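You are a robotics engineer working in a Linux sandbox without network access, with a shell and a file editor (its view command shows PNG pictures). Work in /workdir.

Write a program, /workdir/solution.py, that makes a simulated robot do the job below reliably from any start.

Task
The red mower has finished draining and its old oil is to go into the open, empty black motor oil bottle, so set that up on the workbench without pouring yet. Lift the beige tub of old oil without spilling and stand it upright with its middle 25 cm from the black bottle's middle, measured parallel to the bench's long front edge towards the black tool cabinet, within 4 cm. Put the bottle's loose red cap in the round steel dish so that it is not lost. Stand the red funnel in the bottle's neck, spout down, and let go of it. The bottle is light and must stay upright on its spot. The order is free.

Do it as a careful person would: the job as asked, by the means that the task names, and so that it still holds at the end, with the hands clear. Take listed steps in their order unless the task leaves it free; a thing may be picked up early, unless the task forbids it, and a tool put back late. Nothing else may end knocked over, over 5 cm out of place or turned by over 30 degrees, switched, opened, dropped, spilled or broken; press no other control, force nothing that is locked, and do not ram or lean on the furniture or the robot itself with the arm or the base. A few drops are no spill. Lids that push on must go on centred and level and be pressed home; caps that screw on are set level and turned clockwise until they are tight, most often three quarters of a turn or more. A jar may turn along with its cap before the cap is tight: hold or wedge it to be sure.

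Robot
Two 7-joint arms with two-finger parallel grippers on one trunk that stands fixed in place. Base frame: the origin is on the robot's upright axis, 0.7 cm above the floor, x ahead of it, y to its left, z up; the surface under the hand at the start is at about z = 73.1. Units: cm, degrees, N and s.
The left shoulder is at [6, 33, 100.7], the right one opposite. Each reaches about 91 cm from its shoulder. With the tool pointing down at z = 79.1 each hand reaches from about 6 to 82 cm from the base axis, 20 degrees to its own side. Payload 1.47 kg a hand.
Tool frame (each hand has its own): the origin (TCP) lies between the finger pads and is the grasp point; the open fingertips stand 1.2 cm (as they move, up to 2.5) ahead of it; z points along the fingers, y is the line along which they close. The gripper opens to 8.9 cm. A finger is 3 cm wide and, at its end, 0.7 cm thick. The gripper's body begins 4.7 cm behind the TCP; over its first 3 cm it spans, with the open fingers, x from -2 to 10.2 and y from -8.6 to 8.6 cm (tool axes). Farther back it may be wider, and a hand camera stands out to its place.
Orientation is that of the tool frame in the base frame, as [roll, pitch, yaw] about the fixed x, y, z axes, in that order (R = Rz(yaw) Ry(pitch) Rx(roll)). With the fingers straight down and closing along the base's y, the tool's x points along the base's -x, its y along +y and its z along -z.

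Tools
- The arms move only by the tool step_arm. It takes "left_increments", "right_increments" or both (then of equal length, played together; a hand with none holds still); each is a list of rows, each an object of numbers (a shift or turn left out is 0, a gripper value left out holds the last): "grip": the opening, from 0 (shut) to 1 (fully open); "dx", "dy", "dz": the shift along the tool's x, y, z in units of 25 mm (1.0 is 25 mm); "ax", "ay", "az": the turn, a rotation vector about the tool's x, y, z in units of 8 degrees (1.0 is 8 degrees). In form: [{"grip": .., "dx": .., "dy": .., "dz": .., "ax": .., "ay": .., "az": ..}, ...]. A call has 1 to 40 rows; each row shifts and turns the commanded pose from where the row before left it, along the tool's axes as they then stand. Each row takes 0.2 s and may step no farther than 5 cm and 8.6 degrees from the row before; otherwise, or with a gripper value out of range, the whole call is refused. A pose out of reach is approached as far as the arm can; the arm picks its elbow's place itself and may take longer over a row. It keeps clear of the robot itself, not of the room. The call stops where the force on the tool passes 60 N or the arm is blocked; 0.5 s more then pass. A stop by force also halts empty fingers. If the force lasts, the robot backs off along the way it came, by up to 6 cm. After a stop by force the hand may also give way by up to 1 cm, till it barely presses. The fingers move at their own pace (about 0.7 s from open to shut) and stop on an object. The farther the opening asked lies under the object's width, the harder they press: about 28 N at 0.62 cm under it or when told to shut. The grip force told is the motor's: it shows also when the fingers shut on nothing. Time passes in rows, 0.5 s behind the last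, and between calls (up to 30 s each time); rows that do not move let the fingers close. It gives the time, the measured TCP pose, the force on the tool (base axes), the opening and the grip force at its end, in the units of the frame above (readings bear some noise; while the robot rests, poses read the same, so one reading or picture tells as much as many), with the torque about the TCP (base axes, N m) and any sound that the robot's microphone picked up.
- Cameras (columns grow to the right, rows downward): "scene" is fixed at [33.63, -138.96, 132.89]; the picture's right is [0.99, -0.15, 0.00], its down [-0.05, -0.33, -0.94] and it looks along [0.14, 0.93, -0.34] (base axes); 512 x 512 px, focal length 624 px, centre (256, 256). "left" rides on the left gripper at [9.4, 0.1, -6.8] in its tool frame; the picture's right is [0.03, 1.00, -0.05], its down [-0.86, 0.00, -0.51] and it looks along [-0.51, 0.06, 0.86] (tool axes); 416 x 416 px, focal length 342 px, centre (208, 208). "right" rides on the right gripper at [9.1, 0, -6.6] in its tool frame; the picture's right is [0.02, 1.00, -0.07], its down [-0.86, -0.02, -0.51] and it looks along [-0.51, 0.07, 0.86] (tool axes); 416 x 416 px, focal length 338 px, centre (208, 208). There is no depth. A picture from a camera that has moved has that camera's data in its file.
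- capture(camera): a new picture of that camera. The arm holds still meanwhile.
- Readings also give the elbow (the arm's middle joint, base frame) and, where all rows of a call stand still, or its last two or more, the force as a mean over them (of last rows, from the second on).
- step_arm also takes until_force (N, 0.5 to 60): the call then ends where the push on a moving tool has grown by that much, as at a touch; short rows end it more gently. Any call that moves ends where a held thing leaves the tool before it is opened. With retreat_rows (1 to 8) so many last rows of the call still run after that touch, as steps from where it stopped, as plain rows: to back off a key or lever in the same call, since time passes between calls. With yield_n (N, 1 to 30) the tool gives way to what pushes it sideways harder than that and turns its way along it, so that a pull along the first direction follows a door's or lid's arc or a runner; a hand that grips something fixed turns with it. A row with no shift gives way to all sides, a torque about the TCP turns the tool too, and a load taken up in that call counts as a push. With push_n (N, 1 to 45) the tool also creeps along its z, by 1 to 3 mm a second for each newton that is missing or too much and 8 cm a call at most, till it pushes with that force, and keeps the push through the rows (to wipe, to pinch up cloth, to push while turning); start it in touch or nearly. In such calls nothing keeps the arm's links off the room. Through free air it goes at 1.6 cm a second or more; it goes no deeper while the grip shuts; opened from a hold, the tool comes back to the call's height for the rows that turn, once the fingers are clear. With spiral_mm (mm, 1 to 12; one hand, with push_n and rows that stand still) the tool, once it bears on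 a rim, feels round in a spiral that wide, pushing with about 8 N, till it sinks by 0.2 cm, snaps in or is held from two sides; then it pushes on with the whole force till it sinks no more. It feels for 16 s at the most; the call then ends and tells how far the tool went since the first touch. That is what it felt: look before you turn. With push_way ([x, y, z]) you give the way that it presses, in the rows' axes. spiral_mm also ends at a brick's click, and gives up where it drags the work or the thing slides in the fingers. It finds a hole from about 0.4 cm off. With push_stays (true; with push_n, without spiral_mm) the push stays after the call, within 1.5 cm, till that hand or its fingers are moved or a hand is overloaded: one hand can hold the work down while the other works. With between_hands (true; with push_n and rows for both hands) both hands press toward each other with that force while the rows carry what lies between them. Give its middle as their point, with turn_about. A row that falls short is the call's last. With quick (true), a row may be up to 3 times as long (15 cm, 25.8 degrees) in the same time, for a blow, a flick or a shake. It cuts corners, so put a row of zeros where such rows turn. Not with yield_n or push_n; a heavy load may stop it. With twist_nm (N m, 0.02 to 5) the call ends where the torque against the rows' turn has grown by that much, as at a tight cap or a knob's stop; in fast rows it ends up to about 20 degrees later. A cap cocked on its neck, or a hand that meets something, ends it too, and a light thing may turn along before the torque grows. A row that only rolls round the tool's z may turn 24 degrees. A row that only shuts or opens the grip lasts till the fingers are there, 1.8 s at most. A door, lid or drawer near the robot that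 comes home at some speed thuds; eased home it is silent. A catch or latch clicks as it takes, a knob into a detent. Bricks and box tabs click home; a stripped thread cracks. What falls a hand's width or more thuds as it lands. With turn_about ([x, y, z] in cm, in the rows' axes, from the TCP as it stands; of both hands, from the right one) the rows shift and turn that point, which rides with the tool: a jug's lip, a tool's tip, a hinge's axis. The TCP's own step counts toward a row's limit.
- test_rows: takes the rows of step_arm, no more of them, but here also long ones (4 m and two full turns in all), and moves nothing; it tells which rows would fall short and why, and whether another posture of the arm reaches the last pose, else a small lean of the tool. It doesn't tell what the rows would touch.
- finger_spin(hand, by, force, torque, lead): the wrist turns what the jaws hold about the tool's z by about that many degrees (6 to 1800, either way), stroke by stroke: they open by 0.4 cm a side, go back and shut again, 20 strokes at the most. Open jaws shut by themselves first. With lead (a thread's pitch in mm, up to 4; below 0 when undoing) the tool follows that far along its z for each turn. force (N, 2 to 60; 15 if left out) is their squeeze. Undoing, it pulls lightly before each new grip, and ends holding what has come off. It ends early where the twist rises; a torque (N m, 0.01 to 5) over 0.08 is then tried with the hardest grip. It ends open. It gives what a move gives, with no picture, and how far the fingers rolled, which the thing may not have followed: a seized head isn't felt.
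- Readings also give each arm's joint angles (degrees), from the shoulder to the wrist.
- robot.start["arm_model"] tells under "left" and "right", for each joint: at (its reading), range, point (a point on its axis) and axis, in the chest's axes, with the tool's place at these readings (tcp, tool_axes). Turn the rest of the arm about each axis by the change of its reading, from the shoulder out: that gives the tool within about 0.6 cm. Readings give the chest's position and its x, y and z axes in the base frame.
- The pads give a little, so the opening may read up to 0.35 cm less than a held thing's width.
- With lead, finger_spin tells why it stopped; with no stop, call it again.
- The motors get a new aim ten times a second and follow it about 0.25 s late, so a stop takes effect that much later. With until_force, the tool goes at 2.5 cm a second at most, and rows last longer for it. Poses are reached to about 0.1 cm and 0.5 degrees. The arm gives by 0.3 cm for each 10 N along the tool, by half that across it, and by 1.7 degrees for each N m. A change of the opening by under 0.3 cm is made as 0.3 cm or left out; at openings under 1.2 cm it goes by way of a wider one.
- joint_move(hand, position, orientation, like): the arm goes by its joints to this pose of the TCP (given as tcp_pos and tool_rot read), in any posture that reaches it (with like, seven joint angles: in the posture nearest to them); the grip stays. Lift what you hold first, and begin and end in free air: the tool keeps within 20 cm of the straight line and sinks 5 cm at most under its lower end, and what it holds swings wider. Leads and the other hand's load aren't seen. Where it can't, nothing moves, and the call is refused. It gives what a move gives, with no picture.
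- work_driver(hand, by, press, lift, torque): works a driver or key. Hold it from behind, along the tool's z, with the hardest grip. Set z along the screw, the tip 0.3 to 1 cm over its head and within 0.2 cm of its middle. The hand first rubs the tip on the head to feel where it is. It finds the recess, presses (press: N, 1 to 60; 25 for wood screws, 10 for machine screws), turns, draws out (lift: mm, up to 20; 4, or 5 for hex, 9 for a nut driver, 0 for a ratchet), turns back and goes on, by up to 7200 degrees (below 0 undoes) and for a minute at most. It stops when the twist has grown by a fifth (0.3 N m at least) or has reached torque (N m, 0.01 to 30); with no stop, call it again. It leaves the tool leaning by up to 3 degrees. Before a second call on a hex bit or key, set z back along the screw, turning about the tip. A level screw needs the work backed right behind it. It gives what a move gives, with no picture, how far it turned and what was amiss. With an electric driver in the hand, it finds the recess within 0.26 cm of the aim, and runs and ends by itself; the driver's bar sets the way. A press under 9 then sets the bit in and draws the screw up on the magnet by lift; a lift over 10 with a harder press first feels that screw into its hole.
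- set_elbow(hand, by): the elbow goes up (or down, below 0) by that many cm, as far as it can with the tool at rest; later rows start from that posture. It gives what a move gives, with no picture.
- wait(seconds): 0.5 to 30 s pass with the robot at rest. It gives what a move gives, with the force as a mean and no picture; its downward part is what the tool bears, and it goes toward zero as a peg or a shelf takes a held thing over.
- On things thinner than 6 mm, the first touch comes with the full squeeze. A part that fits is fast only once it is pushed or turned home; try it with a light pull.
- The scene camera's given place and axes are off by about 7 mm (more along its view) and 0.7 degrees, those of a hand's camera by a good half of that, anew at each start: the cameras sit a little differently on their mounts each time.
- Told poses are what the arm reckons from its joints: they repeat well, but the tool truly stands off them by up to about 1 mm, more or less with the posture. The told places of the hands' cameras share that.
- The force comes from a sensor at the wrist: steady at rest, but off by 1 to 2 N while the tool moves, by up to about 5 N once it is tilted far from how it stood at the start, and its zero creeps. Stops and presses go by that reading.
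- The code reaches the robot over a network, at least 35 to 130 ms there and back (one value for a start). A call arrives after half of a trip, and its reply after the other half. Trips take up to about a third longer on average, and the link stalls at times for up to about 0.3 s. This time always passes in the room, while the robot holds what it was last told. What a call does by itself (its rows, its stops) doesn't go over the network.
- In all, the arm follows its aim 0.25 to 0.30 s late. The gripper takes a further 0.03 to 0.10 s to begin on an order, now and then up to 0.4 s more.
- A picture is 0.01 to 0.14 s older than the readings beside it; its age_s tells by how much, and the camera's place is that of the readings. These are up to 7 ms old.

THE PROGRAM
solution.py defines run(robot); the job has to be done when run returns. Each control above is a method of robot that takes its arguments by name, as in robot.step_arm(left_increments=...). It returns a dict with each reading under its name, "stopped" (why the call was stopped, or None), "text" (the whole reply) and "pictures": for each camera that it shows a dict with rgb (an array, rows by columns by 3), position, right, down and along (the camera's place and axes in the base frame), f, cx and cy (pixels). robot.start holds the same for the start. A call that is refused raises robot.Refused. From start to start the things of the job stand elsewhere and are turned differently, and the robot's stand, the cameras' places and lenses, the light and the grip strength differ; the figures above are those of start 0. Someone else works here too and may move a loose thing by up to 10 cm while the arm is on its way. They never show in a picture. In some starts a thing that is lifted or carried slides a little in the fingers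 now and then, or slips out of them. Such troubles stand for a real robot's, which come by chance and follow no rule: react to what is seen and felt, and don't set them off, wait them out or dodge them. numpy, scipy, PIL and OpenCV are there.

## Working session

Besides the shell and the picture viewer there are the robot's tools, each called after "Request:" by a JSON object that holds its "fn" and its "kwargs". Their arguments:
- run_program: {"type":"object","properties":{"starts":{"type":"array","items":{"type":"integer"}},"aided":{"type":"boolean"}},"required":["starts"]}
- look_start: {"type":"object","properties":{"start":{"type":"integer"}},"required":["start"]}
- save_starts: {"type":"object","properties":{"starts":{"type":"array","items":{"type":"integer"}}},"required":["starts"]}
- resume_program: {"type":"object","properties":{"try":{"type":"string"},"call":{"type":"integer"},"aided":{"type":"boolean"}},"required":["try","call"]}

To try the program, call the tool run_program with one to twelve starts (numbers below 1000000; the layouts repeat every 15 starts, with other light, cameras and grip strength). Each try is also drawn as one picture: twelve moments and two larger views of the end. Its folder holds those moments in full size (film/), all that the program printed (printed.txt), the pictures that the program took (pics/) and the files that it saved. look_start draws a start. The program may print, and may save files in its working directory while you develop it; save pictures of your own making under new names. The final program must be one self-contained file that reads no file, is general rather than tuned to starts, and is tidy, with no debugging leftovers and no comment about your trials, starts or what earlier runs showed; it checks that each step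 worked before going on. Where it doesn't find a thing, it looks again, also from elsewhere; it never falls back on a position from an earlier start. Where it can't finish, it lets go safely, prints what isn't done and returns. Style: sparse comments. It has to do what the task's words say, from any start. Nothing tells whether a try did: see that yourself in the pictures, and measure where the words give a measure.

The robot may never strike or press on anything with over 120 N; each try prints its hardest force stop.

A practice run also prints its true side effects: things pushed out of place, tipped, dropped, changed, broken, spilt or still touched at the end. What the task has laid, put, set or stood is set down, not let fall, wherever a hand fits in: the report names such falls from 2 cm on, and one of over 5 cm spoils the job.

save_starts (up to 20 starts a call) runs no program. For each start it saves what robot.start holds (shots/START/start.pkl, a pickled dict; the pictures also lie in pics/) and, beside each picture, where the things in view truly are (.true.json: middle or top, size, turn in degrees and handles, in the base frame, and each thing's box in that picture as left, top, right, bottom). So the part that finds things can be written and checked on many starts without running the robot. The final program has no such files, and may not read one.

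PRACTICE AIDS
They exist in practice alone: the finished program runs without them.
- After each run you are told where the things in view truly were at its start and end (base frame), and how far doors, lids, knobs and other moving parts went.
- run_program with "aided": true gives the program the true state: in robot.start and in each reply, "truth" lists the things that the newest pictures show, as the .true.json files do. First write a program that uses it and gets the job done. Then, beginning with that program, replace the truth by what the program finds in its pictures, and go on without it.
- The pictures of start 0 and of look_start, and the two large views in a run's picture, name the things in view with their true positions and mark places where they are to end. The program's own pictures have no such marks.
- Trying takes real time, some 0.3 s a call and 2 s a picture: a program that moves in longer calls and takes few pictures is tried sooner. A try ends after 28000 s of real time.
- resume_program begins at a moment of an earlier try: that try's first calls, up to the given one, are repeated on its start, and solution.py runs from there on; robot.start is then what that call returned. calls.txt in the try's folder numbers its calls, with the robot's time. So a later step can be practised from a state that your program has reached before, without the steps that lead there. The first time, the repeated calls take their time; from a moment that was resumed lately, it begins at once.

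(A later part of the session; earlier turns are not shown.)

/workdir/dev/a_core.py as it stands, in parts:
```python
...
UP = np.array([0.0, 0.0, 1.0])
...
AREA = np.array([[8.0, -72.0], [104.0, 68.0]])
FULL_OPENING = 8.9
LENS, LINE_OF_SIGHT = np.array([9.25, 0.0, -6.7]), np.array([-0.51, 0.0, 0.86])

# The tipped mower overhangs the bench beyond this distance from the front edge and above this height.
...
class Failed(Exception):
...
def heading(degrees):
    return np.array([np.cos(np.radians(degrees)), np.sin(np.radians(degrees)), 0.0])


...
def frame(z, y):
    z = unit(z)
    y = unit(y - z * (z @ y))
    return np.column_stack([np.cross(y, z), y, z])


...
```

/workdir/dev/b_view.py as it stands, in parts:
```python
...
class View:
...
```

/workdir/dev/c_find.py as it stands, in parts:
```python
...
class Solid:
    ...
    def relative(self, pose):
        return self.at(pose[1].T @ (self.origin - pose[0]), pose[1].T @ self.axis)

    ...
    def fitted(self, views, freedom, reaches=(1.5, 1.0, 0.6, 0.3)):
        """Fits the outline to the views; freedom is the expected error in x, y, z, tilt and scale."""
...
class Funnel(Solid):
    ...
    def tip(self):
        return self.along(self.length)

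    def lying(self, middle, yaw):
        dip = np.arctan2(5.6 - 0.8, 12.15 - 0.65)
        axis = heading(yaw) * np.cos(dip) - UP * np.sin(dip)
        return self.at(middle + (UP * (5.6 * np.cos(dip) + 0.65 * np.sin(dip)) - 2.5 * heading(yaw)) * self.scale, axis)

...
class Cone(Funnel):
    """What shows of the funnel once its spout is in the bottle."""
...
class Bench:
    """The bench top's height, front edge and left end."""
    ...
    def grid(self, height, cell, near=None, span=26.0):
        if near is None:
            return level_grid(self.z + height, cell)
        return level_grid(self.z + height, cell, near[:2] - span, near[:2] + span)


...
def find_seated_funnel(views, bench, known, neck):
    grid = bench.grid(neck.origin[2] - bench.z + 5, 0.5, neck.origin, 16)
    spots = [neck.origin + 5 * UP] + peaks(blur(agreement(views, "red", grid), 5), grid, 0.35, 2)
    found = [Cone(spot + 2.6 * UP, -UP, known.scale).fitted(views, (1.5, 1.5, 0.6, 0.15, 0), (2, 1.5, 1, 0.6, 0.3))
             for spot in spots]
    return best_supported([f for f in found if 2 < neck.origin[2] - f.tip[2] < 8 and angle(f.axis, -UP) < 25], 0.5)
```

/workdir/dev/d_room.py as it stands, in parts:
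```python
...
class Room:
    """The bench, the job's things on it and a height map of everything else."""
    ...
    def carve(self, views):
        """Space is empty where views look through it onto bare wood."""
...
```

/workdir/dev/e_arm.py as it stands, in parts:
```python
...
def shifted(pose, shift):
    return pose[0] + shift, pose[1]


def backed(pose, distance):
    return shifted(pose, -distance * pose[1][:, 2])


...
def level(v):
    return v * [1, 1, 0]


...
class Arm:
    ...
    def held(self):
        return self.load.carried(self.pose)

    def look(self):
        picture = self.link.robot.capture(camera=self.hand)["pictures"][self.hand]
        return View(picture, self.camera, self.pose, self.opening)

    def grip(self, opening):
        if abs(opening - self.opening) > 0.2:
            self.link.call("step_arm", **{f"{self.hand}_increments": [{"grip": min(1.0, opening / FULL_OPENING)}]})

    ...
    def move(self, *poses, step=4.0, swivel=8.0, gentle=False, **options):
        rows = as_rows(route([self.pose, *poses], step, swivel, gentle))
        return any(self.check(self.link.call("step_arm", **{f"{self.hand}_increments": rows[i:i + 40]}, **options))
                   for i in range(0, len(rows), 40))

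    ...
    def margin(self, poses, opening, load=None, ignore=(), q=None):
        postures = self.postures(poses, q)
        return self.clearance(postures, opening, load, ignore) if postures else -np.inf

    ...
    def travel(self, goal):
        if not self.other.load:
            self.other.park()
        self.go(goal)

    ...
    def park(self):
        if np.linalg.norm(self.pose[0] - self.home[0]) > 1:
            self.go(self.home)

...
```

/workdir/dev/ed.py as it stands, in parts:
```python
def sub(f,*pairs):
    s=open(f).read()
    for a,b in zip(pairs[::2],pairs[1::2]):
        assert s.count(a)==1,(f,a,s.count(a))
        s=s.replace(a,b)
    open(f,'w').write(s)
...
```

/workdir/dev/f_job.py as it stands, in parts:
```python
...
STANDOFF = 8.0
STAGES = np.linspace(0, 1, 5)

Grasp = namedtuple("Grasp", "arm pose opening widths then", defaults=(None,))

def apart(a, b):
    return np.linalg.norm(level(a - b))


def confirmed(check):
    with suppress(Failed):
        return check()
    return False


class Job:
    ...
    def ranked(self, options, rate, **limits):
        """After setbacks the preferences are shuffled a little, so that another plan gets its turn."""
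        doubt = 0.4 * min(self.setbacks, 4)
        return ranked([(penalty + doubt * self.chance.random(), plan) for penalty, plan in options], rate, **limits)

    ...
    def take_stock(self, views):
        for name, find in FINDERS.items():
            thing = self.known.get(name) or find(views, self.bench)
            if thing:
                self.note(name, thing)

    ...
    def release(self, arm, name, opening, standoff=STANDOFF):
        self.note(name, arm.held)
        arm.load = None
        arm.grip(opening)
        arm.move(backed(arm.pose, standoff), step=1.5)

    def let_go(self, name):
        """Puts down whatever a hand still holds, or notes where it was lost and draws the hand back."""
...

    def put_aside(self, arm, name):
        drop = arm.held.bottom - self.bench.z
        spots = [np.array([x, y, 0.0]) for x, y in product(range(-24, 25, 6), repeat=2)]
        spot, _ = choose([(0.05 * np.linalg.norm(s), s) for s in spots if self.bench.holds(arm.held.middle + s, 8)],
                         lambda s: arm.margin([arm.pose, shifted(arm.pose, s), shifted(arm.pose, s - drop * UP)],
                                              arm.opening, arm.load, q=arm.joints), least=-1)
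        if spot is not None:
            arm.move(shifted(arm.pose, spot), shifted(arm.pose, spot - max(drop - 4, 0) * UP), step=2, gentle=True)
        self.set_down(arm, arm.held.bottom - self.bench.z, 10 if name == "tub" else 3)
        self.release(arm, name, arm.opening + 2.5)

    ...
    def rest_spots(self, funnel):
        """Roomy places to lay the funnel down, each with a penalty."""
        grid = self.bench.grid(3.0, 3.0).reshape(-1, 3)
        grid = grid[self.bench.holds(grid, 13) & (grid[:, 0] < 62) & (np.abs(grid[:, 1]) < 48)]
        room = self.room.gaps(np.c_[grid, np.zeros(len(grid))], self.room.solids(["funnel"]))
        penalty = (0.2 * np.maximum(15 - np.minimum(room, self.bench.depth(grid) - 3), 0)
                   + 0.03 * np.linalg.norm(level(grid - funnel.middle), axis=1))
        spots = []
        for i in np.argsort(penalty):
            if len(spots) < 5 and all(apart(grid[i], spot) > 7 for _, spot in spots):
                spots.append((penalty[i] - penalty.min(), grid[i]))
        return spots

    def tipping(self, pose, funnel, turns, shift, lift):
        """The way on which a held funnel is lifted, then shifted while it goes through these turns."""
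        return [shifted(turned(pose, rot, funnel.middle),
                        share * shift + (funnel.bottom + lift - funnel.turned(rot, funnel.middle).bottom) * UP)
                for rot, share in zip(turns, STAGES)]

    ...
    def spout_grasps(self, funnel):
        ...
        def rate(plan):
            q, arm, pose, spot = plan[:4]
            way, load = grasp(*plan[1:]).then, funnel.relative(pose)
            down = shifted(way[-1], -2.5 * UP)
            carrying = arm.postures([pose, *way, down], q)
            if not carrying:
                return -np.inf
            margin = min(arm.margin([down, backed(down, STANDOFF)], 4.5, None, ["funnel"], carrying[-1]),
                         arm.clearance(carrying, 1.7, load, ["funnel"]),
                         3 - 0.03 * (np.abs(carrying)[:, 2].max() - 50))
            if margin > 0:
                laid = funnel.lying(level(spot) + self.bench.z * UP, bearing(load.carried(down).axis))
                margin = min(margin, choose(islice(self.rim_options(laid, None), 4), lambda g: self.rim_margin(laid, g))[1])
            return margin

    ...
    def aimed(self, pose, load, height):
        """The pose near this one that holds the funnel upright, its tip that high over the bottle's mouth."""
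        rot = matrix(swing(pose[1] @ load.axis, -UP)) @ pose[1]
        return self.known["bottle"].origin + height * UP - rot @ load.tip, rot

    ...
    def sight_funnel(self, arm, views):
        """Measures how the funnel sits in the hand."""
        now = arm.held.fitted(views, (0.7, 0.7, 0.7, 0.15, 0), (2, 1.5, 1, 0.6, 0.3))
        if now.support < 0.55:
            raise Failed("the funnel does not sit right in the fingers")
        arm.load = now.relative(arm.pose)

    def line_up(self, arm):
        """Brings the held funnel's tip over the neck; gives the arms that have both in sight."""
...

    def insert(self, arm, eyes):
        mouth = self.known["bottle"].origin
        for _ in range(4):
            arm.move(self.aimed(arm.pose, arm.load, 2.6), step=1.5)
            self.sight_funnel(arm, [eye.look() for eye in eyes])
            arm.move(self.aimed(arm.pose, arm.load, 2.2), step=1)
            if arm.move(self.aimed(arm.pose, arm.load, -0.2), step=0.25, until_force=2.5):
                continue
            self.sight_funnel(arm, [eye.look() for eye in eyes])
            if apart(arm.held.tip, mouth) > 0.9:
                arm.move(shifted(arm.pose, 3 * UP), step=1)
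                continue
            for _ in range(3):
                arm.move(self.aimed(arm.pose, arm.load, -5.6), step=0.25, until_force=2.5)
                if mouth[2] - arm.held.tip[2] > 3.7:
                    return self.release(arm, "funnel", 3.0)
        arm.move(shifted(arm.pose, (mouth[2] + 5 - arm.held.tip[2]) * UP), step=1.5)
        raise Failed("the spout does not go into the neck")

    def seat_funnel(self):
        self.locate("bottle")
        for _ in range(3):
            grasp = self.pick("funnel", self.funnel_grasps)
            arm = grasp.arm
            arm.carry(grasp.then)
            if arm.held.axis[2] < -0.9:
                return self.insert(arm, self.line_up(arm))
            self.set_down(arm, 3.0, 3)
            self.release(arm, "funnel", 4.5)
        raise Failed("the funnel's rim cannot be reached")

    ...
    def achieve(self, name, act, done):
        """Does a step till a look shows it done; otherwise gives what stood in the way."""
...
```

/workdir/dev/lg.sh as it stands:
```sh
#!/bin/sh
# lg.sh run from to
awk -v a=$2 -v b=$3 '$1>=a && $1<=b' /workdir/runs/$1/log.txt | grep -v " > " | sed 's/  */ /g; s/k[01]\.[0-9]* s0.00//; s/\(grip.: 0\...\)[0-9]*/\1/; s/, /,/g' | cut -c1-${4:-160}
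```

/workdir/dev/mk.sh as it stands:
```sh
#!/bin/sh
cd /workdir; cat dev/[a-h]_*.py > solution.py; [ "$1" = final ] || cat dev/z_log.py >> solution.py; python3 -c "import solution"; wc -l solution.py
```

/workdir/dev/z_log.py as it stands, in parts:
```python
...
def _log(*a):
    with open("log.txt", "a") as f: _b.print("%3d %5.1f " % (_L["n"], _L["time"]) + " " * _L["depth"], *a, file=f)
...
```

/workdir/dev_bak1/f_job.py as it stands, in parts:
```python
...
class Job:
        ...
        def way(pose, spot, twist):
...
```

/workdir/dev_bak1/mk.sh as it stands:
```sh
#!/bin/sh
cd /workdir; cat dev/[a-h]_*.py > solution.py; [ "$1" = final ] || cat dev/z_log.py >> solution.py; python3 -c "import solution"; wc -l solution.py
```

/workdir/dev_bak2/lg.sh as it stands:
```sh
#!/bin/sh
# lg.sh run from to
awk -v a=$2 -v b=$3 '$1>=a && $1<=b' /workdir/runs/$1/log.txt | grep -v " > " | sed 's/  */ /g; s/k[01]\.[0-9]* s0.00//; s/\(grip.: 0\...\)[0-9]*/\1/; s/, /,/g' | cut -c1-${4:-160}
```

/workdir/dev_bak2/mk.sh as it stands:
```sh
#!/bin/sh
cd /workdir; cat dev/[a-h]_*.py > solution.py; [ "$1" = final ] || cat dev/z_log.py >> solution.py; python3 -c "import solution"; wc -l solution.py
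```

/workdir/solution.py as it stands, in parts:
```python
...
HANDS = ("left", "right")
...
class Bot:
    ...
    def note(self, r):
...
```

```bash
cd /workdir/dev; cat ed.py; cat > /tmp/e.py <<'E'
from ed import *
s=open('f_job.py').read()
a=s.index("    def insert(self, arm, eyes):"); b=s.index("    def seat_funnel(self):")
s=s[:a]+'''    def insert(self, arm, eyes, nudge):
        """Lowers the spout into the neck, nudged off the aim by this much; tells whether the cone came to rest."""
        def lower(height, **options):
            return arm.move(shifted(self.aimed(arm.pose, arm.load, height), nudge), **options)

        mouth = self.known["bottle"].origin
        lower(2.6, step=1.5)
        self.sight_funnel(arm, [eye.look() for eye in eyes])
        lower(2.2, step=1)
        if lower(-0.2, step=0.25, until_force=2.5):
            return False
        self.sight_funnel(arm, [eye.look() for eye in eyes])
        if apart(arm.held.tip, mouth) > 1.0:
            return False
        for _ in range(3):
            lower(-5.6, step=0.25, until_force=2.5)
            if mouth[2] - arm.held.tip[2] > 3.7:
                return True
        return False

    def leave_funnel(self, arm, eyes):
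        """Lets go of the seated funnel; if it clings to a finger, takes hold of it again."""
        pose, load, seated = arm.pose, arm.load, arm.held
        self.release(arm, "funnel", 2.6, 2.5)
        cone = Cone(seated.origin + UP, seated.axis, seated.scale)
        cone = cone.fitted([eye.look() for eye in eyes], (1, 1, 1, 0.15, 0), WIDE_SEARCH)
        if cone.support < 0.5 or cone.origin[2] < seated.origin[2] + 1.2:
            arm.move(backed(pose, STANDOFF), step=1.5)
            return True
        arm.move(shifted(pose, 0.5 * UP), step=1)
        arm.grip(0)
        arm.load = load
        del self.room.things["funnel"]
        return False

    def stand_funnel(self, arm):
        eyes = self.line_up(arm)
        for nudge in NUDGES:
            seated = self.insert(arm, eyes, nudge)
            if seated and self.leave_funnel(arm, eyes):
                return
            arm.move(shifted(arm.pose, (self.known["bottle"].origin[2] + 4 - arm.held.tip[2]) * UP), step=1.5)
            if seated:
                raise Failed("it clings to a finger")
        raise Failed("the spout does not go into the neck")

'''+s[b:]
open('f_job.py','w').write(s)
sub('f_job.py',"return self.insert(arm, self.line_up(arm))","return self.stand_funnel(arm)",
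"STAGES = np.linspace(0, 1, 5)\n","STAGES = np.linspace(0, 1, 5)\nNUDGES = [0 * UP] + [0.4 * heading(yaw) for yaw in (135, 315, 45, 225)]\n",
"(0.7, 0.7, 0.7, 0.15, 0), (2, 1.5, 1, 0.6, 0.3))","(0.7, 0.7, 0.7, 0.15, 0), WIDE_SEARCH)",
'''    def put_aside(self, arm, name):
        drop = arm.held.bottom - self.bench.z
''','''    def put_aside(self, arm, name):
        if name == "funnel" and np.linalg.norm(arm.load.tip) > 9:
            self.turn_on_side(arm)
        drop = arm.held.bottom - self.bench.z
''',
'''    def tipping(self, pose, funnel, turns, shift, lift):''','''    def turn_on_side(self, arm):
        """Takes a funnel held by its rim over a free spot, turned as it will lie there, the hand on top."""
        load, options = arm.load, []
        for (penalty, spot), yaw in product(self.rest_spots(arm.held), range(0, 360, 30)):
            laid = load.lying(spot, yaw)
            rot = frame(laid.axis, UP) @ frame(load.axis, -load.origin).T
            options.append((penalty, (laid.origin - rot @ load.origin, rot)))
        for pose, _ in ranked(options, lambda pose: arm.margin([backed(pose, STANDOFF), pose], 4.5, load)):
            if arm.way(shifted(pose, 4 * UP), arm.opening):
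                return arm.travel(shifted(pose, 4 * UP))

    def tipping(self, pose, funnel, turns, shift, lift):''',
"spots.append((penalty[i] - penalty.min(), grid[i]))","spots.append((penalty[i] - penalty.min(), grid[i] - 3.0 * UP))",
"funnel.lying(level(spot) + self.bench.z * UP, ","funnel.lying(spot, ")
sub('c_find.py',"(1.5, 1.5, 0.6, 0.15, 0), (2, 1.5, 1, 0.6, 0.3))","(1.5, 1.5, 0.6, 0.15, 0), WIDE_SEARCH)")
sub('a_core.py',"FULL_OPENING = 8.9\n","FULL_OPENING = 8.9\nWIDE_SEARCH = (2.0, 1.5, 1.0, 0.6, 0.3)\n")
E
PYTHONPATH=. python3 /tmp/e.py && sh mk.sh
for r in ../runs/01[234]_*; do grep "< note Tub" $r/log.txt | tail -3 | head -2 | sed 's/.*Tub(\(\[[^]]*\]\).*/\1/' | tr '\n' ' '; echo; done
```

```text
def sub(f,*pairs):
    s=open(f).read()
    for a,b in zip(pairs[::2],pairs[1::2]):
        assert s.count(a)==1,(f,a,s.count(a))
        s=s.replace(a,b)
    open(f,'w').write(s)
def cut(f,a,b,new):
    s=open(f).read(); assert s.count(a)==1,(a,s.count(a)); i=s.index(a); j=s.index(b,i+1) if b else len(s)
    open(f,'w').write(s[:i]+new+s[j:])
1747 solution.py
[ 42.79 -26.07  84.12] [ 42.4  -26.2   83.44] 
[74.04 -8.87 82.41] [74.   -8.85 82.4 ] 
[ 64.62 -23.09  88.35] [ 64.24 -23.32  87.68] 
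[ 47.2  -19.02  84.31] [ 47.16 -19.24  83.87] 
[ 58.91 -16.06  87.25] [ 58.66 -16.23  86.76] 
[ 60.23 -23.29  81.73] [ 59.94 -23.38  81.39] 
[ 55.56 -26.    85.26] [ 55.69 -26.33  84.97] 
[ 56.03 -23.24  84.73] [ 55.93 -23.2   84.32] 
[ 44.68 -19.07  82.64] [ 44.66 -19.17  82.5 ] 
[64.53 -9.74 85.62] [64.35 -9.66 85.34] 
[ 58.92 -17.35  86.35] [ 58.78 -16.96  86.11] 
[ 49.57 -23.62  83.67] [ 49.22 -23.68  83.23] 
[ 54.79 -15.75  84.27] [ 54.37 -16.16  83.44] 
[ 55.7  -26.29  85.04] [ 55.94 -26.84  84.79] 
[ 56.06 -22.94  85.02] [ 55.8  -22.97  84.5 ] 
[ 44.99 -19.02  82.77] [ 44.77 -18.86  82.48] 
[64.27 -9.62 85.76] [64.24 -9.5  85.52] 
[ 59.18 -17.68  86.26] [ 59.11 -17.18  85.94] 
[ 44.99 -33.54  82.22] [ 44.81 -33.78  81.81] 
[ 42.95 -26.11  83.79] [ 42.89 -25.94  83.43] 
[ 67.59 -18.12  87.7 ] [ 67.42 -18.14  87.24] 
[ 69.55 -28.56  87.81] [ 69.29 -28.71  87.42] 
[ 43.09 -26.98  82.4 ] [ 43.15 -27.07  82.08] 
[ 46.97 -18.99  84.31] [ 46.86 -19.19  83.9 ] 
[ 58.83 -16.23  87.02] [ 58.51 -16.67  86.52] 
```

Request:
{"fn": "run_program", "kwargs": {"starts": [107], "aided": true}}

```text
start 107: the program ran to its end; ended at 256 s after 149 calls; force stops 0; side effects: none; picture: runs/019_start107/film.png
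truly, at the start (base frame, cm): funnel middle [28.9, -18.9, 84.4], turned 90.0 degrees; motor oil bottle middle [65.8, 1.9, 89.5], turned -92.0 degrees; jack stand middle [91.4, 16.9, 90.6], turned -112.0 degrees; lid middle [31.4, 10.0, 79.1], turned -90.0 degrees; steel parts dish middle [39.6, 33.4, 80.2], turned -166.0 degrees; plastic tub middle [73.2, -16.2, 82.7], turned -104.0 degrees; workbench top top [57.7, -29.8, 78.0], turned -92.0 degrees
truly, at the end (base frame, cm): funnel middle [66.3, 2.7, 101.3], turned 59.0 degrees; motor oil bottle middle [65.8, 1.9, 89.5], turned -92.0 degrees; jack stand middle [91.4, 16.9, 90.6], turned -112.0 degrees; lid middle [39.6, 33.4, 80.6], turned -90.0 degrees; steel parts dish middle [39.6, 33.4, 80.2], turned -166.0 degrees; plastic tub middle [64.9, -23.3, 82.7], turned -103.0 degrees; workbench top top [57.7, -29.8, 78.0], turned -92.0 degrees; paint can middle [62.1, 35.0, 86.4], turned -68.0 degrees
truly, parts that move: red mower rear right wheel turns from 0 (shut) to 360 (open) degrees: -0 at the start, -0 to -0 on the way, -0 at the end; jack stand post slides from 0 (shut) to 136 (open) mm: 26.7 at the start, 26.7 to 26.7 on the way, 26.7 at the end; red mower front right wheel turns from 0 (shut) to 360 (open) degrees: -0 at the start, -0 to -0 on the way, -0 at the end; jack stand release lever turns from 0 (shut) to 48 (open) degrees: -0 at the start, -0 to -0 on the way, -0 at the end; red mower crankshaft hub turns from 0 (shut) to 360 (open) degrees: -0 at the start, -0 to -0 on the way, -0 at the end
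```

```bash
cd /workdir/dev; sh lg.sh 019_start107 83 125 170
```

```text
 83 141.6 ~ look r #29
 84 145.7 ~ step_ r 17 [41.65,-18.46,88.77] F [0.3,-0.2,0.1] o 3.55 q [-4,13,19,116,10,81,-67] 
 85 146.9 ~ step_ r {'grip': 0.0} [41.66,-18.59,88.81] F [-0.3,-0.2,1.5] o 0.72 q [-4,13,19,115,10,81,-67] 
 85 146.9 < pick Grasp(right [ 41.59 -18.79 88.79] z[-0.52 0.1 -0.85] then=True) 0.9s 
 86 150.4 ~ step_ r 14 [42.98,-19.0,93.31] F [0.2,-0.2,-0.6] o 0.67 q [-10,-35,40,162,-4,17,-45] 
 87 150.4 ~ look r #30
 87 150.4 < sight_funnel right holds Funnel([ 48.51 -20.08 93.89] [ 0.03 -0.02 -1. ] ) tip [ 48.96 -20.4 81. ] 0.0s ('TRUE',[49.1,-19.3,87.4],177)
 88 152.7 ~ step_ r 7 [42.86,-19.02,104.02] F [-0.1,-0.3,-0.7] o 0.67 q [-3,-43,29,151,-1,38,-54] 
 89 155.2 ~ joint r 0 [54.56,3.03,124.05] F [-0.1,-0.5,-0.5] o 0.67 q [44,15,4,64,-29,82,-33] 
 90 157.8 ~ step_ r 10 [60.25,2.79,117.2] F [0.2,-0.2,-0.6] o 0.67 q [40,19,3,70,-28,71,-32] 
 91 160.0 ~ step_ l 7 [52.39,24.97,117.1] F [-0.4,1.7,0.6] o 4.44 q [-13,-16,6,110,38,73,106] 
 92 161.2 ~ step_ l {'grip': 1.0} [52.38,24.99,117.01] F [-0.2,1.5,0.7] o 8.83 q [-13,-16,6,110,38,73,106] 
 93 161.2 ~ look l #31
 94 161.2 ~ look r #32
 94 161.2 < sight_funnel right holds Funnel([ 65.61 1.74 117.66] [ 0.02 -0. -1. ] ) tip [ 65.83 1.71 104.77] 0.0s ('TRUE',[66.2,2.6,111.1],179)
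 94 161.2 < note Neck([65.82 1.78 99.68] [0. 0. 1.] k1.05 s1.00) 0.0s ('TRUE',[65.8,1.9,89.5],0)
 95 162.5 ~ step_ r 2 [60.48,2.84,114.86] F [0.0,-0.3,-0.5] o 0.67 q [39,19,3,73,-28,68,-31] 
 96 162.5 ~ look r #33
 97 162.5 ~ look l #34
 97 162.5 < sight_funnel right holds Funnel([ 65.76 1.84 115.29] [ 0. 0. -1.] ) tip [ 65.79 1.87 102.39] 0.0s ('TRUE',[66.4,2.7,108.7],180)
 98 163.5 ~ step_ r 1 [60.49,2.74,114.31] F [0.1,-0.3,-0.5] o 0.67 q [39,19,3,74,-28,68,-31] 
 99 166.1 ~ step_ r 10 [60.55,2.83,111.91] F [-0.1,-0.2,-0.4] o 0.67 q [39,18,3,79,-29,64,-29] 
100 166.1 ~ look r #35
101 166.1 ~ look l #36
101 166.1 < sight_funnel right holds Funnel([ 65.77 1.82 112.38] [ 0.01 0. -1. ] ) tip [65.86 1.88 99.48] 0.0s ('TRUE',[66.5,2.7,105.8],180)
102 171.0 ~ step_ r 22 [60.61,2.95,107.45] F [0.0,0.2,0.8] o 0.67 q [38,18,3,85,-30,58,-26] STOP stopped in row 21 (right hand): the force on the tool changed by as much 
102 171.0 < insert True 0.1s 
102 171.0 < note Funnel([ 65.84 1.94 107.87] [-0. 0. -1.] ) 0.0s ('TRUE',[66.5,2.7,105.8],180)
103 172.0 ~ step_ r {'grip': 0.29} [60.6,2.83,107.44] F [0.0,-0.2,0.2] o 2.59 q [38,18,3,86,-30,58,-26] 
104 173.1 ~ step_ r 2 [59.27,3.15,109.53] F [0.1,-0.4,0.2] o 2.59 q [39,16,3,85,-30,61,-26] 
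105 173.1 ~ look r #37
106 173.1 ~ look l #38
107 174.7 ~ step_ r 4 [56.34,3.71,114.2] F [0.1,-0.3,0.1] o 2.59 q [41,13,5,81,-30,68,-27] 
107 174.7 < leave_funnel True 0.0s 
108 178.6 ~ joint r 0 [40.01,-46.06,123.96] F [-0.1,-0.3,-0.1] o 2.59 q [-22,-15,-2,87,4,105,120] 
109 179.9 ~ step_ l 3 [56.6,17.79,121.75] F [-0.2,1.2,0.3] o 8.83 q [-9,1,17,82,19,82,128] 
110 179.9 ~ look l #39
111 182.4 ~ step_ l 8 [41.96,46.09,123.94] F [-0.1,0.0,-0.2] o 8.83 q [-20,-9,0,81,0,108,75] 
112 185.7 ~ step_ r 9 [56.61,-14.37,121.78] F [0.0,-0.3,0.5] o 2.59 q [-5,2,18,80,17,80,133] 
113 187.9 ~ step_ r {'grip': 1.0} [56.59,-14.25,121.67] F [-0.1,-0.2,0.6] o 8.88 q [-5,2,18,81,18,80,133] 
114 187.9 ~ look r #40
114 187.9 < note Neck([65.82 1.78 99.68] [0. 0. 1.] k1.05 s1.00) 0.0s ('TRUE',[65.8,1.9,89.5],0)
114 187.9 < note Funnel([ 65.77 2.18 107.77] [-0.02 -0.06 -1. ] ) 0.0s ('TRUE',[66.3,2.7,101.3],178)
114 187.9 < funnel_seated True 0.3s 
115 189.9 ~ step_ r 5 [57.54,-25.23,113.7] F [-0.2,-0.4,0.0] o 8.88 q [-8,0,14,92,5,77,156] 
116 189.9 ~ look r #41
117 196.2 ~ joint r 0 [57.66,-7.15,113.72] F [-0.1,0.0,-0.1] o 8.88 q [28,18,3,68,-12,88,-119] 
118 196.2 ~ look r #42
118 196.2 < note Tub([ 73.24 -16.25 87.43] [0. 0. 1.] k1.08 s1.00) 0.0s ('TRUE',[73.2,-16.2,82.7],0)
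119 197.7 ~ step_ r {'grip': 0.40} [57.64,-7.15,113.64] F [0.1,0.0,0.1] o 3.55 q [28,18,3,69,-12,88,-119] 
120 200.5 ~ step_ r 7 [67.62,-20.96,94.41] F [0.1,0.0,0.1] o 3.55 q [14,33,-4,76,2,71,-120] 
121 200.5 ~ look r #43
122 204.6 ~ step_ r 17 [67.79,-20.83,86.28] F [-0.1,-0.1,0.2] o 3.55 q [14,37,-3,82,2,61,-120] 
123 205.8 ~ step_ r {'grip': 0.0} [67.94,-20.8,86.58] F [1.1,-0.1,2.7] o 0.53 q [13,36,-3,84,3,59,-120] 
123 205.8 < pick Grasp(right [ 67.7 -20.89 86.33] z[ 0. 0. -1.] then=False) 0.5s 
124 209.7 ~ step_ r 16 [59.54,-27.78,90.01] F [0.2,0.0,-5.7] o 0.41 q [9,17,-4,107,2,57,-125] 
125 213.1 ~ step_ r 14 [59.67,-27.78,86.94] F [0.4,0.4,-3.1] o 0.41 q [11,18,-7,111,5,50,-128] STOP stopped in row 14 (right hand): the force on the tool changed by as mu
125 213.1 < note Tub([ 64.99 -23.22 87.89] [-0.01 -0.01 1. ] ) 0.0s ('TRUE',[73.2,-16.2,82.7],0)
```

```bash
cd /workdir/dev; cat > x_res.py <<'E'

def rebuild(robot, run_name):
    D = _pk.load(open(f"/workdir/runs/{run_name}/shots.pkl", "rb"))
    class Fake: start = D["start"]
    job = Job(Fake); link = job.arms[0].link; link.robot, link.state = robot, robot.start
    cams = {a.hand: a.camera for a in job.arms}
    for h in HANDS: cams[h].mount, cams[h].gain = D["cal"][0][h]
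    views = [View(s, cams[s["camera"]], s["poses"][s["camera"]], s["opening"][s["camera"]]) for s in D["shots"] if s["tag"] == "survey"]
    job.bench = Bench(views, D["cal"][1]); job.room = Room(job.bench); job.take_stock(views); job.room.carve(views)
    for a in job.arms: a.room = job.room
    return job
def _run(robot):
    job = rebuild(robot, "014_start107"); arm = job.arms[1]
    job.note("cap", job.known["cap"].at(job.known["dish"].origin - 1.5 * UP))
    arm.load = job.known["funnel"].at([65.94, 1.75, 115.07], [0, 0, -1]).relative(arm.pose); del job.room.things["funnel"]
    try: job.stand_funnel(arm)
    except Failed as e: job.let_go("funnel")
    _log("seated?", confirmed(job.funnel_seated))
    _log(job.achieve("funnel", job.seat_funnel, job.funnel_seated))
    for a in job.arms: a.park()
E
sh mk.sh; cat x_res.py >> ../solution.py
```

```text
1747 solution.py
```

Request:
{"fn": "resume_program", "kwargs": {"try": "014_start107", "call": 95, "aided": true}}

```text
start 107: the program ran to its end; ended at 432 s after 145 calls; force stops 0; side effects: none; picture: runs/020_start107/film.png
truly, at the start (base frame, cm): funnel middle [28.9, -18.9, 84.4], turned 90.0 degrees; motor oil bottle middle [65.8, 1.9, 89.5], turned -92.0 degrees; jack stand middle [91.4, 16.9, 90.6], turned -112.0 degrees; lid middle [31.4, 10.0, 79.1], turned -90.0 degrees; steel parts dish middle [39.6, 33.4, 80.2], turned -166.0 degrees; plastic tub middle [73.2, -16.2, 82.7], turned -104.0 degrees; workbench top top [57.7, -29.8, 78.0], turned -92.0 degrees
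truly, at the end (base frame, cm): funnel middle [66.7, 2.5, 101.4], turned 34.0 degrees; motor oil bottle middle [65.8, 1.9, 89.5], turned -92.0 degrees; jack stand middle [91.4, 16.9, 90.6], turned -112.0 degrees; lid middle [39.6, 33.3, 80.6], turned -90.0 degrees; steel parts dish middle [39.6, 33.4, 80.2], turned -166.0 degrees; plastic tub middle [73.2, -16.2, 82.7], turned -104.0 degrees; workbench top top [57.7, -29.8, 78.0], turned -92.0 degrees; paint can middle [62.1, 35.0, 86.4], turned -68.0 degrees
truly, parts that move: red mower rear right wheel turns from 0 (shut) to 360 (open) degrees: -0 at the start, -0 to -0 on the way, -0 at the end; jack stand post slides from 0 (shut) to 136 (open) mm: 26.7 at the start, 26.7 to 26.7 on the way, 26.7 at the end; red mower front right wheel turns from 0 (shut) to 360 (open) degrees: -0 at the start, -0 to -0 on the way, -0 at the end; jack stand release lever turns from 0 (shut) to 48 (open) degrees: -0 at the start, -0 to -0 on the way, -0 at the end
```

```bash
cd /workdir/dev; d=$(ls -t ../runs | head -1); echo $d; sh lg.sh $d 0 200 150 | sed 's/ q \[[^]]*\]//' | grep -v "~ look"
```

```text
020_start107
 0 0.0 < note Neck([65.81 1.79 99.46] [-0. 0. 1.] k1.05 s0.86) 0.0s 
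 0 0.0 < note Funnel([ 28.88 -19.9 77.88] [-0. -0. 1.] k1.06 s0.89) 0.0s 
 0 0.0 < note Cap([31.3 9.99 78.93] [ 0. -0. 1.] k1.04 s1.00) 0.0s 
 0 0.0 < note Dish([39.5 33. 82.24] [0. 0. 1.] k1.07 s0.50) 0.0s 
 0 0.0 < note Tub([ 73.24 -16.2 87.21] [-0. -0. 1.] k1.08 s0.83) 0.0s 
 0 0.0 < note Cap([39.5 33. 80.74] [ 0. -0. 1.] ) 0.0s 
 1 0.0 < sight_funnel right holds Funnel([ 66.07 1.68 114.99] [-0. 0.02 -1. ] ) tip [ 66.02 1.88 102.09] 0.0s ('TRUE',[66.8,2.4,108.6],180)
 2 170.1 ~ step_ l 7 [42.03,46.05,124.03] F [0.1,0.1,-0.1] o 8.88 
 3 171.3 ~ step_ r 3 [60.31,1.71,116.86] F [0.0,-0.2,-0.4] o 0.65 
 4 173.6 ~ step_ l 7 [52.39,24.96,116.7] F [-0.3,1.4,0.3] o 8.88 
 6 173.6 < sight_funnel right holds Funnel([ 65.67 1.74 117.33] [ 0.01 -0.01 -1. ] ) tip [ 65.84 1.62 104.44] 0.0s ('TRUE',[66.5,2.4,111.0],179)
 6 173.6 < note Neck([65.97 1.68 99.47] [-0. -0. 1.] k1.05 s0.92) 0.0s ('TRUE',[65.8,1.9,89.5],0)
 7 174.8 ~ step_ r 2 [60.58,1.74,114.63] F [0.1,-0.3,-0.4] o 0.65 
 9 174.8 < sight_funnel right holds Funnel([ 65.88 1.81 115.14] [-0.01 0.01 -1. ] ) tip [ 65.78 1.99 102.24] 0.0s ('TRUE',[66.7,2.4,108.7],180)
 10 175.9 ~ step_ r 1 [60.69,1.53,113.92] F [0.0,-0.4,-0.6] o 0.65 
 11 178.5 ~ step_ r 10 [60.66,1.69,111.6] F [0.0,-0.4,-0.5] o 0.65 
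 13 178.5 < sight_funnel right holds Funnel([ 65.89 1.83 112.27] [-0.01 0.02 -1. ] ) tip [65.73 2.1 99.38] 0.0s ('TRUE',[66.9,2.3,105.7],179)
 14 183.4 ~ step_ r 23 [60.71,1.57,107.27] F [-0.1,0.1,0.7] o 0.65 STOP stopped in row 21 (right hand): the force on the too
 14 183.4 < insert True 0.1s 
 14 183.4 < note Funnel([ 65.93 1.73 108.05] [ 0.01 0.01 -1. ] ) 0.0s ('TRUE',[66.9,2.3,105.7],179)
 15 184.7 ~ step_ r {'grip': 0.29} [60.73,1.57,107.26] F [0.0,-0.1,-0.5] o 2.59 
 16 185.8 ~ step_ r 2 [59.35,1.64,109.38] F [0.1,-0.2,-0.4] o 2.59 
 19 187.3 ~ step_ r 3 [60.7,1.55,107.7] F [0.0,-0.3,-0.4] o 2.59 
 20 188.5 ~ step_ r {'grip': 0.0} [60.69,1.59,107.72] F [-0.1,0.0,0.4] o 0.67 
 20 188.5 < leave_funnel False 0.0s 
 21 190.3 ~ step_ r 6 [60.7,1.54,115.47] F [0.0,-0.3,-0.3] o 0.67 
 21 190.3 FAILED stand_funnel it clings to a finger
 22 193.0 ~ step_ l 7 [41.92,46.0,124.01] F [0.0,0.2,-0.4] o 8.88 
 23 196.0 ~ step_ r 11 [54.45,1.81,123.81] F [-0.3,-0.2,-0.5] o 0.67 
 24 199.3 ~ joint r 0 [47.07,2.97,103.91] F [0.4,0.3,-0.8] o 0.67 
 25 201.4 ~ step_ r 7 [46.94,2.98,92.1] F [0.4,0.3,-1.0] o 0.67 
 26 204.7 ~ step_ r 16 [47.03,2.96,88.77] F [0.3,0.3,-0.4] o 0.67 STOP stopped in row 14 (right hand): the force on the too
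 26 204.7 < note Funnel([45.66 5.28 84.23] [ 0.46 -0.8 -0.39] ) 0.0s ('TRUE',[66.4,2.1,104.0],178)
 27 205.7 ~ step_ r {'grip': 0.35} [47.02,2.97,88.77] F [0.3,0.2,0.0] o 3.19 
 28 207.6 ~ step_ r 6 [44.46,6.64,95.36] F [0.2,0.1,-0.2] o 3.19 
 28 207.6 < funnel_seated False 0.0s 
 28 207.6 seated? False
 29 211.1 ~ step_ r 8 [47.81,1.72,125.7] F [0.2,0.0,0.1] o 3.19 
 30 213.2 ~ step_ r {'grip': 1.0} [47.82,1.74,125.75] F [0.0,-0.2,0.1] o 8.88 
 32 219.2 ~ joint r 0 [40.01,-46.05,124.06] F [0.0,-0.1,0.1] o 8.88 
 33 221.6 ~ step_ l 9 [56.97,17.22,125.76] F [-0.4,0.4,0.6] o 8.88 
 34 221.6 < note Neck([65.73 1.94 99.47] [-0. 0. 1.] k1.05 s0.66) 0.0s ('TRUE',[65.8,1.9,89.5],0)
 35 224.3 ~ step_ l 8 [56.15,18.36,109.24] F [-0.1,0.2,-0.4] o 8.88 
 37 226.1 ~ step_ l 5 [48.24,4.92,114.77] F [-0.1,-0.2,0.6] o 8.88 
 38 226.1 < note Funnel([45.11 6.17 83.61] [ 0.5 -0.77 -0.39] k1.06 s0.96) 0.0s ('TRUE',[47.7,1.0,80.6],113)
 39 228.1 ~ step_ l {'grip': 0.40} [48.33,4.89,114.72] F [0.0,-0.2,0.6] o 3.6 
 40 233.8 ~ joint l 0 [44.26,7.31,95.83] F [-0.1,1.2,0.7] o 3.6 
 41 234.6 ~ step_ l 1 [44.29,7.31,95.54] F [-0.3,1.0,0.8] o 3.6 
 43 238.7 ~ step_ l 17 [46.63,3.67,88.6] F [-0.3,1.2,0.6] o 3.6 
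 44 239.9 ~ step_ l {'grip': 0.0} [46.64,3.67,88.65] F [0.0,0.9,1.2] o 0.67 
 44 239.9 < pick Grasp(left [46.54 3.86 88.62] z[ 0.29 -0.43 -0.86] then=True) 1.0s 
 45 243.4 ~ step_ l 14 [45.8,5.14,93.2] F [0.6,-2.0,-1.2] o 0.67 
 46 243.4 < sight_funnel left holds Funnel([42.86 10.02 93.79] [-0.03 0.05 -1. ] ) tip [42.52 10.64 80.91] 0.0s ('TRUE',[41.8,10.3,87.7],177)
 47 246.0 ~ step_ l 7 [45.78,5.06,103.82] F [0.6,-1.9,-1.4] o 0.67 
 47 246.0 REFUSED joint_move a move was refused (it found no way there; nothing moved)
 47 246.0 FAILED line_up a move was refused (it found no way there; nothing moved)
 48 250.3 ~ step_ l 18 [43.84,9.21,92.74] F [-0.1,1.1,0.6] o 0.65 
 49 254.5 ~ step_ l 16 [43.97,9.12,88.43] F [-0.5,1.2,1.6] o 0.65 STOP stopped in row 16 (left hand): the force on the tool 
 49 254.5 < note Funnel([41.87 10.33 83.24] [ 0.8 -0.46 -0.38] ) 0.0s ('TRUE',[41.8,10.3,87.7],177)
 50 255.7 ~ step_ l {'grip': 0.35} [43.87,9.21,88.41] F [-0.2,1.1,1.3] o 3.19 
 51 257.5 ~ step_ l 6 [40.08,11.58,95.06] F [-0.1,1.0,1.2] o 3.19 
 51 257.5 < funnel_seated False 0.0s 
 52 260.5 ~ step_ l 9 [47.68,1.95,125.67] F [0.0,0.1,0.3] o 3.19 
 53 261.8 ~ step_ l {'grip': 1.0} [47.67,1.96,125.68] F [-0.2,0.2,0.5] o 8.88 
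 55 267.0 ~ joint l 0 [42.01,46.01,123.97] F [0.1,-0.2,0.0] o 8.88 
 56 268.9 ~ joint r 0 [56.78,-13.6,125.7] F [-0.1,-0.3,0.2] o 8.88 
 57 268.9 < note Neck([65.82 1.84 99.47] [0. 0. 1.] k1.05 s0.78) 0.0s ('TRUE',[65.8,1.9,89.5],0)
 58 271.5 ~ step_ r 8 [53.37,-6.76,108.33] F [0.0,-0.2,0.1] o 8.88 
 60 273.4 ~ step_ r 5 [45.72,6.66,113.72] F [0.1,-0.3,0.0] o 8.88 
 61 273.4 < note Funnel([41.35 10.38 83.61] [ 0.8 -0.45 -0.39] k1.06 s0.91) 0.0s ('TRUE',[45.7,7.1,80.5],113)
 62 275.0 ~ step_ l {'grip': 0.40} [41.98,46.02,123.98] F [0.0,-0.1,0.1] o 3.55 
 63 278.5 ~ step_ r 14 [40.1,-45.97,124.02] F [0.0,0.0,0.1] o 8.88 
 64 282.4 ~ joint l 0 [40.08,11.03,95.87] F [0.0,1.2,1.1] o 3.55 
 65 283.2 ~ step_ l 1 [40.07,11.01,95.45] F [-0.2,1.0,1.4] o 3.55 
 67 287.2 ~ step_ l 16 [43.65,9.16,88.69] F [0.0,1.3,1.2] o 3.55 
 68 288.4 ~ step_ l {'grip': 0.0} [43.63,9.14,88.76] F [-0.2,1.7,3.1] o 0.67 
 68 288.4 < pick Grasp(left [43.71 9.01 88.61] z[ 0.45 -0.25 -0.86] then=True) 0.7s 
 69 292.0 ~ step_ l 14 [48.82,6.08,93.11] F [0.6,-1.8,-2.1] o 0.67 
 70 292.0 < sight_funnel left holds Funnel([43.85 9. 93.57] [-0.04 0.02 -1. ] ) tip [43.4 9.31 80.68] 0.0s ('TRUE',[42.9,8.7,87.4],177)
 70 292.0 FAILED line_up there is no room over the bottle
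 71 298.4 ~ step_ l 16 [43.74,9.13,92.91] F [0.0,1.4,0.4] o 0.67 
 72 299.7 ~ step_ l 3 [43.75,9.12,92.86] F [-0.2,1.2,0.6] o 0.67 
 73 303.5 ~ step_ l 16 [43.76,9.04,88.79] F [-0.2,1.3,1.0] o 0.67 STOP stopped in row 16 (left hand): the force on the tool 
 73 303.5 < note Funnel([41.64 10.26 83.55] [ 0.8 -0.46 -0.39] ) 0.0s ('TRUE',[42.9,8.7,87.4],177)
 74 304.5 ~ step_ l {'grip': 0.35} [43.77,9.05,88.8] F [-0.1,1.1,1.3] o 3.19 
 75 306.4 ~ step_ l 6 [39.91,11.39,95.41] F [-0.1,1.3,1.3] o 3.19 
 75 306.4 < funnel_seated False 0.0s 
 76 309.2 ~ step_ l 9 [47.75,1.93,125.82] F [-0.1,0.3,0.8] o 3.19 
 77 310.4 ~ step_ l {'grip': 1.0} [47.78,1.91,125.78] F [-0.2,0.2,0.6] o 8.88 
 79 315.6 ~ joint l 0 [41.99,46.0,124.0] F [0.1,-0.2,0.5] o 8.88 
 80 318.6 ~ step_ r 10 [56.84,-13.78,125.69] F [0.2,-0.5,-0.2] o 8.88 
 81 318.6 < note Neck([65.83 1.85 99.47] [0. 0. 1.] k1.05 s0.73) 0.0s ('TRUE',[65.8,1.9,89.5],0)
 82 321.1 ~ step_ r 8 [53.23,-6.79,108.59] F [0.1,-0.5,0.7] o 8.88 
 84 323.7 ~ step_ r 5 [45.46,6.5,114.1] F [0.2,0.1,-0.1] o 8.88 
 85 323.7 < note Funnel([41.51 10.08 83.61] [ 0.81 -0.44 -0.4 ] k1.06 s0.91) 0.0s ('TRUE',[45.9,6.8,80.5],113)
 86 325.3 ~ step_ l {'grip': 0.40} [42.0,45.96,124.01] F [0.2,-0.1,0.2] o 3.55 
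 87 329.6 ~ step_ r 14 [39.99,-45.78,124.08] F [0.2,-0.5,0.1] o 8.88 
 88 333.5 ~ joint l 0 [40.28,10.59,107.91] F [-0.1,1.3,1.4] o 3.55 
 89 335.1 ~ step_ l 4 [40.34,10.73,95.39] F [0.0,1.0,1.2] o 3.55 
 91 339.0 ~ step_ l 16 [43.78,8.89,88.52] F [-0.1,1.3,1.1] o 3.55 
 92 340.2 ~ step_ l {'grip': 0.0} [43.8,8.89,88.69] F [0.3,1.1,1.8] o 0.72 
 92 340.2 < pick Grasp(left [43.92 8.72 88.58] z[ 0.45 -0.24 -0.86] then=True) 0.7s 
 93 343.7 ~ step_ l 14 [49.08,5.87,93.11] F [0.6,-1.9,-1.6] o 0.72 
 94 343.7 < sight_funnel left holds Funnel([44.12 8.71 93.56] [-0.04 0.02 -1. ] ) tip [43.58 8.96 80.68] 0.0s ('TRUE',[43.1,8.4,87.4],177)
 94 343.7 FAILED line_up there is no room over the bottle
 95 349.7 ~ step_ l 17 [43.71,9.12,92.75] F [-0.1,1.2,0.7] o 0.67 
 96 353.7 ~ step_ l 16 [43.72,9.17,88.63] F [-0.4,1.3,1.8] o 0.67 STOP stopped in row 16 (left hand): the force on the tool 
 96 353.7 < note Funnel([41.69 10.35 83.41] [ 0.8 -0.46 -0.38] ) 0.0s ('TRUE',[43.1,8.4,87.4],177)
 97 354.9 ~ step_ l {'grip': 0.35} [43.7,9.14,88.62] F [0.0,1.2,1.4] o 3.19 
 98 356.8 ~ step_ l 6 [39.87,11.34,95.3] F [-0.1,1.1,1.5] o 3.19 
 98 356.8 < funnel_seated False 0.0s 
 99 359.8 ~ step_ l 9 [47.62,1.79,125.73] F [0.1,0.3,0.5] o 3.19 
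100 361.0 ~ step_ l {'grip': 1.0} [47.62,1.81,125.71] F [0.0,0.4,0.7] o 8.83 
102 366.2 ~ joint l 0 [42.02,46.0,123.96] F [0.1,0.1,0.0] o 8.83 
103 369.6 ~ step_ r 10 [56.75,-13.88,125.81] F [0.0,-0.5,0.5] o 8.88 
104 369.6 < note Neck([65.81 1.87 99.47] [0. 0. 1.] k1.05 s0.77) 0.0s ('TRUE',[65.8,1.9,89.5],0)
105 373.2 ~ step_ r 8 [53.19,-6.68,108.39] F [0.1,-0.5,0.4] o 8.88 
107 375.0 ~ step_ r 5 [45.61,6.6,113.99] F [0.3,0.0,-0.1] o 8.88 
108 375.0 < note Funnel([41.43 10.09 83.61] [ 0.81 -0.43 -0.4 ] k1.06 s0.91) 0.0s ('TRUE',[45.9,6.9,80.5],113)
109 376.6 ~ step_ l {'grip': 0.40} [42.02,45.99,124.0] F [0.1,-0.2,0.2] o 3.55 
110 380.0 ~ step_ r 14 [40.0,-45.87,124.18] F [0.1,-0.6,0.2] o 8.88 
111 382.4 ~ joint l 0 [38.37,7.52,95.92] F [-0.1,0.8,1.7] o 3.55 
112 383.2 ~ step_ l 1 [38.4,7.72,94.85] F [-0.1,0.9,1.6] o 3.55 
114 387.2 ~ step_ l 16 [42.7,7.38,88.26] F [-0.2,1.0,1.6] o 3.55 
115 388.4 ~ step_ l {'grip': 0.0} [42.8,7.41,88.27] F [0.0,0.9,1.6] o 0.96 
115 388.4 < pick Grasp(left [42.84 7.11 88.25] z[ 0.56 -0.07 -0.83] then=True) 0.7s 
116 391.8 ~ step_ l 14 [47.76,4.53,93.24] F [0.8,-1.8,-1.3] o 0.96 
117 391.8 < sight_funnel left holds Funnel([43.85 8.65 93.69] [-0.01 0.01 -1. ] ) tip [43.66 8.8 80.8 ] 0.0s ('TRUE',[43.1,8.3,87.4],179)
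118 394.5 ~ step_ l 7 [47.72,4.56,103.77] F [0.6,-2.1,-1.5] o 0.96 
119 399.0 ~ joint l 0 [54.59,4.66,123.88] F [0.0,1.3,0.6] o 0.96 
120 401.7 ~ step_ l 10 [60.71,4.31,116.97] F [-0.1,1.4,0.9] o 0.96 
121 403.5 ~ joint r 0 [52.47,-21.3,116.77] F [0.0,-1.2,1.1] o 8.88 
123 403.5 < sight_funnel left holds Funnel([ 65.41 1.56 117.54] [ 0.01 0.02 -1. ] ) tip [ 65.58 1.79 104.64] 0.0s ('TRUE',[66.4,2.5,111.1],180)
123 403.5 < note Neck([65.88 1.97 99.47] [0. 0. 1.] k1.05 s0.89) 0.0s ('TRUE',[65.8,1.9,89.5],0)
124 404.7 ~ step_ l 2 [61.18,4.75,114.4] F [-0.1,1.3,0.7] o 0.96 
126 404.7 < sight_funnel left holds Funnel([ 65.83 2.15 115.12] [-0. -0.03 -1. ] ) tip [ 65.83 1.81 102.23] 0.0s ('TRUE',[66.8,2.7,108.6],179)
127 405.7 ~ step_ l 1 [61.19,4.51,113.96] F [0.0,1.2,0.7] o 0.96 
128 408.4 ~ step_ l 10 [61.2,4.65,111.49] F [-0.1,1.3,0.9] o 0.96 
130 408.4 < sight_funnel left holds Funnel([ 65.92 2.24 111.91] [-0. -0.02 -1. ] ) tip [65.9 1.99 99.02] 0.0s ('TRUE',[66.8,2.8,105.6],180)
131 413.3 ~ step_ l 21 [61.19,4.5,107.12] F [-0.1,1.2,0.6] o 0.91 STOP stopped in row 21 (left hand): the force on the tool c
131 413.3 < insert True 0.1s 
131 413.3 < note Funnel([ 65.91 2.08 107.54] [ 0.01 -0. -1. ] ) 0.0s ('TRUE',[66.8,2.8,105.6],180)
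132 414.4 ~ step_ l {'grip': 0.29} [61.2,4.51,107.25] F [-0.1,1.2,1.4] o 2.59 
133 415.4 ~ step_ l 2 [59.99,5.14,109.25] F [0.0,1.0,1.2] o 2.59 
136 417.1 ~ step_ l 4 [57.13,6.5,113.78] F [0.2,1.3,1.3] o 2.59 
136 417.1 < leave_funnel True 0.0s 
137 421.4 ~ joint l 0 [41.98,46.05,124.03] F [0.2,-0.2,0.2] o 2.59 
138 422.6 ~ step_ r 3 [56.68,-14.07,121.58] F [-0.4,-1.0,0.8] o 8.88 
140 426.1 ~ step_ r 10 [40.11,-46.04,124.02] F [0.3,-0.4,0.3] o 8.88 
141 428.5 ~ step_ l 8 [56.69,17.93,121.6] F [-0.1,0.8,0.4] o 2.59 
142 429.8 ~ step_ l {'grip': 1.0} [56.69,18.03,121.59] F [-0.1,0.7,0.6] o 8.88 
143 429.8 < note Neck([65.88 1.97 99.47] [0. 0. 1.] k1.05 s0.89) 0.0s ('TRUE',[65.8,1.9,89.5],0)
143 429.8 < note Funnel([ 65.63 1.82 107.59] [ 0.03 -0. -1. ] ) 0.0s ('TRUE',[66.7,2.5,101.4],178)
143 429.8 < funnel_seated True 0.3s 
143 429.8 None
144 432.2 ~ step_ l 8 [42.04,46.08,124.03] F [0.5,-0.3,-0.1] o 8.88 
```

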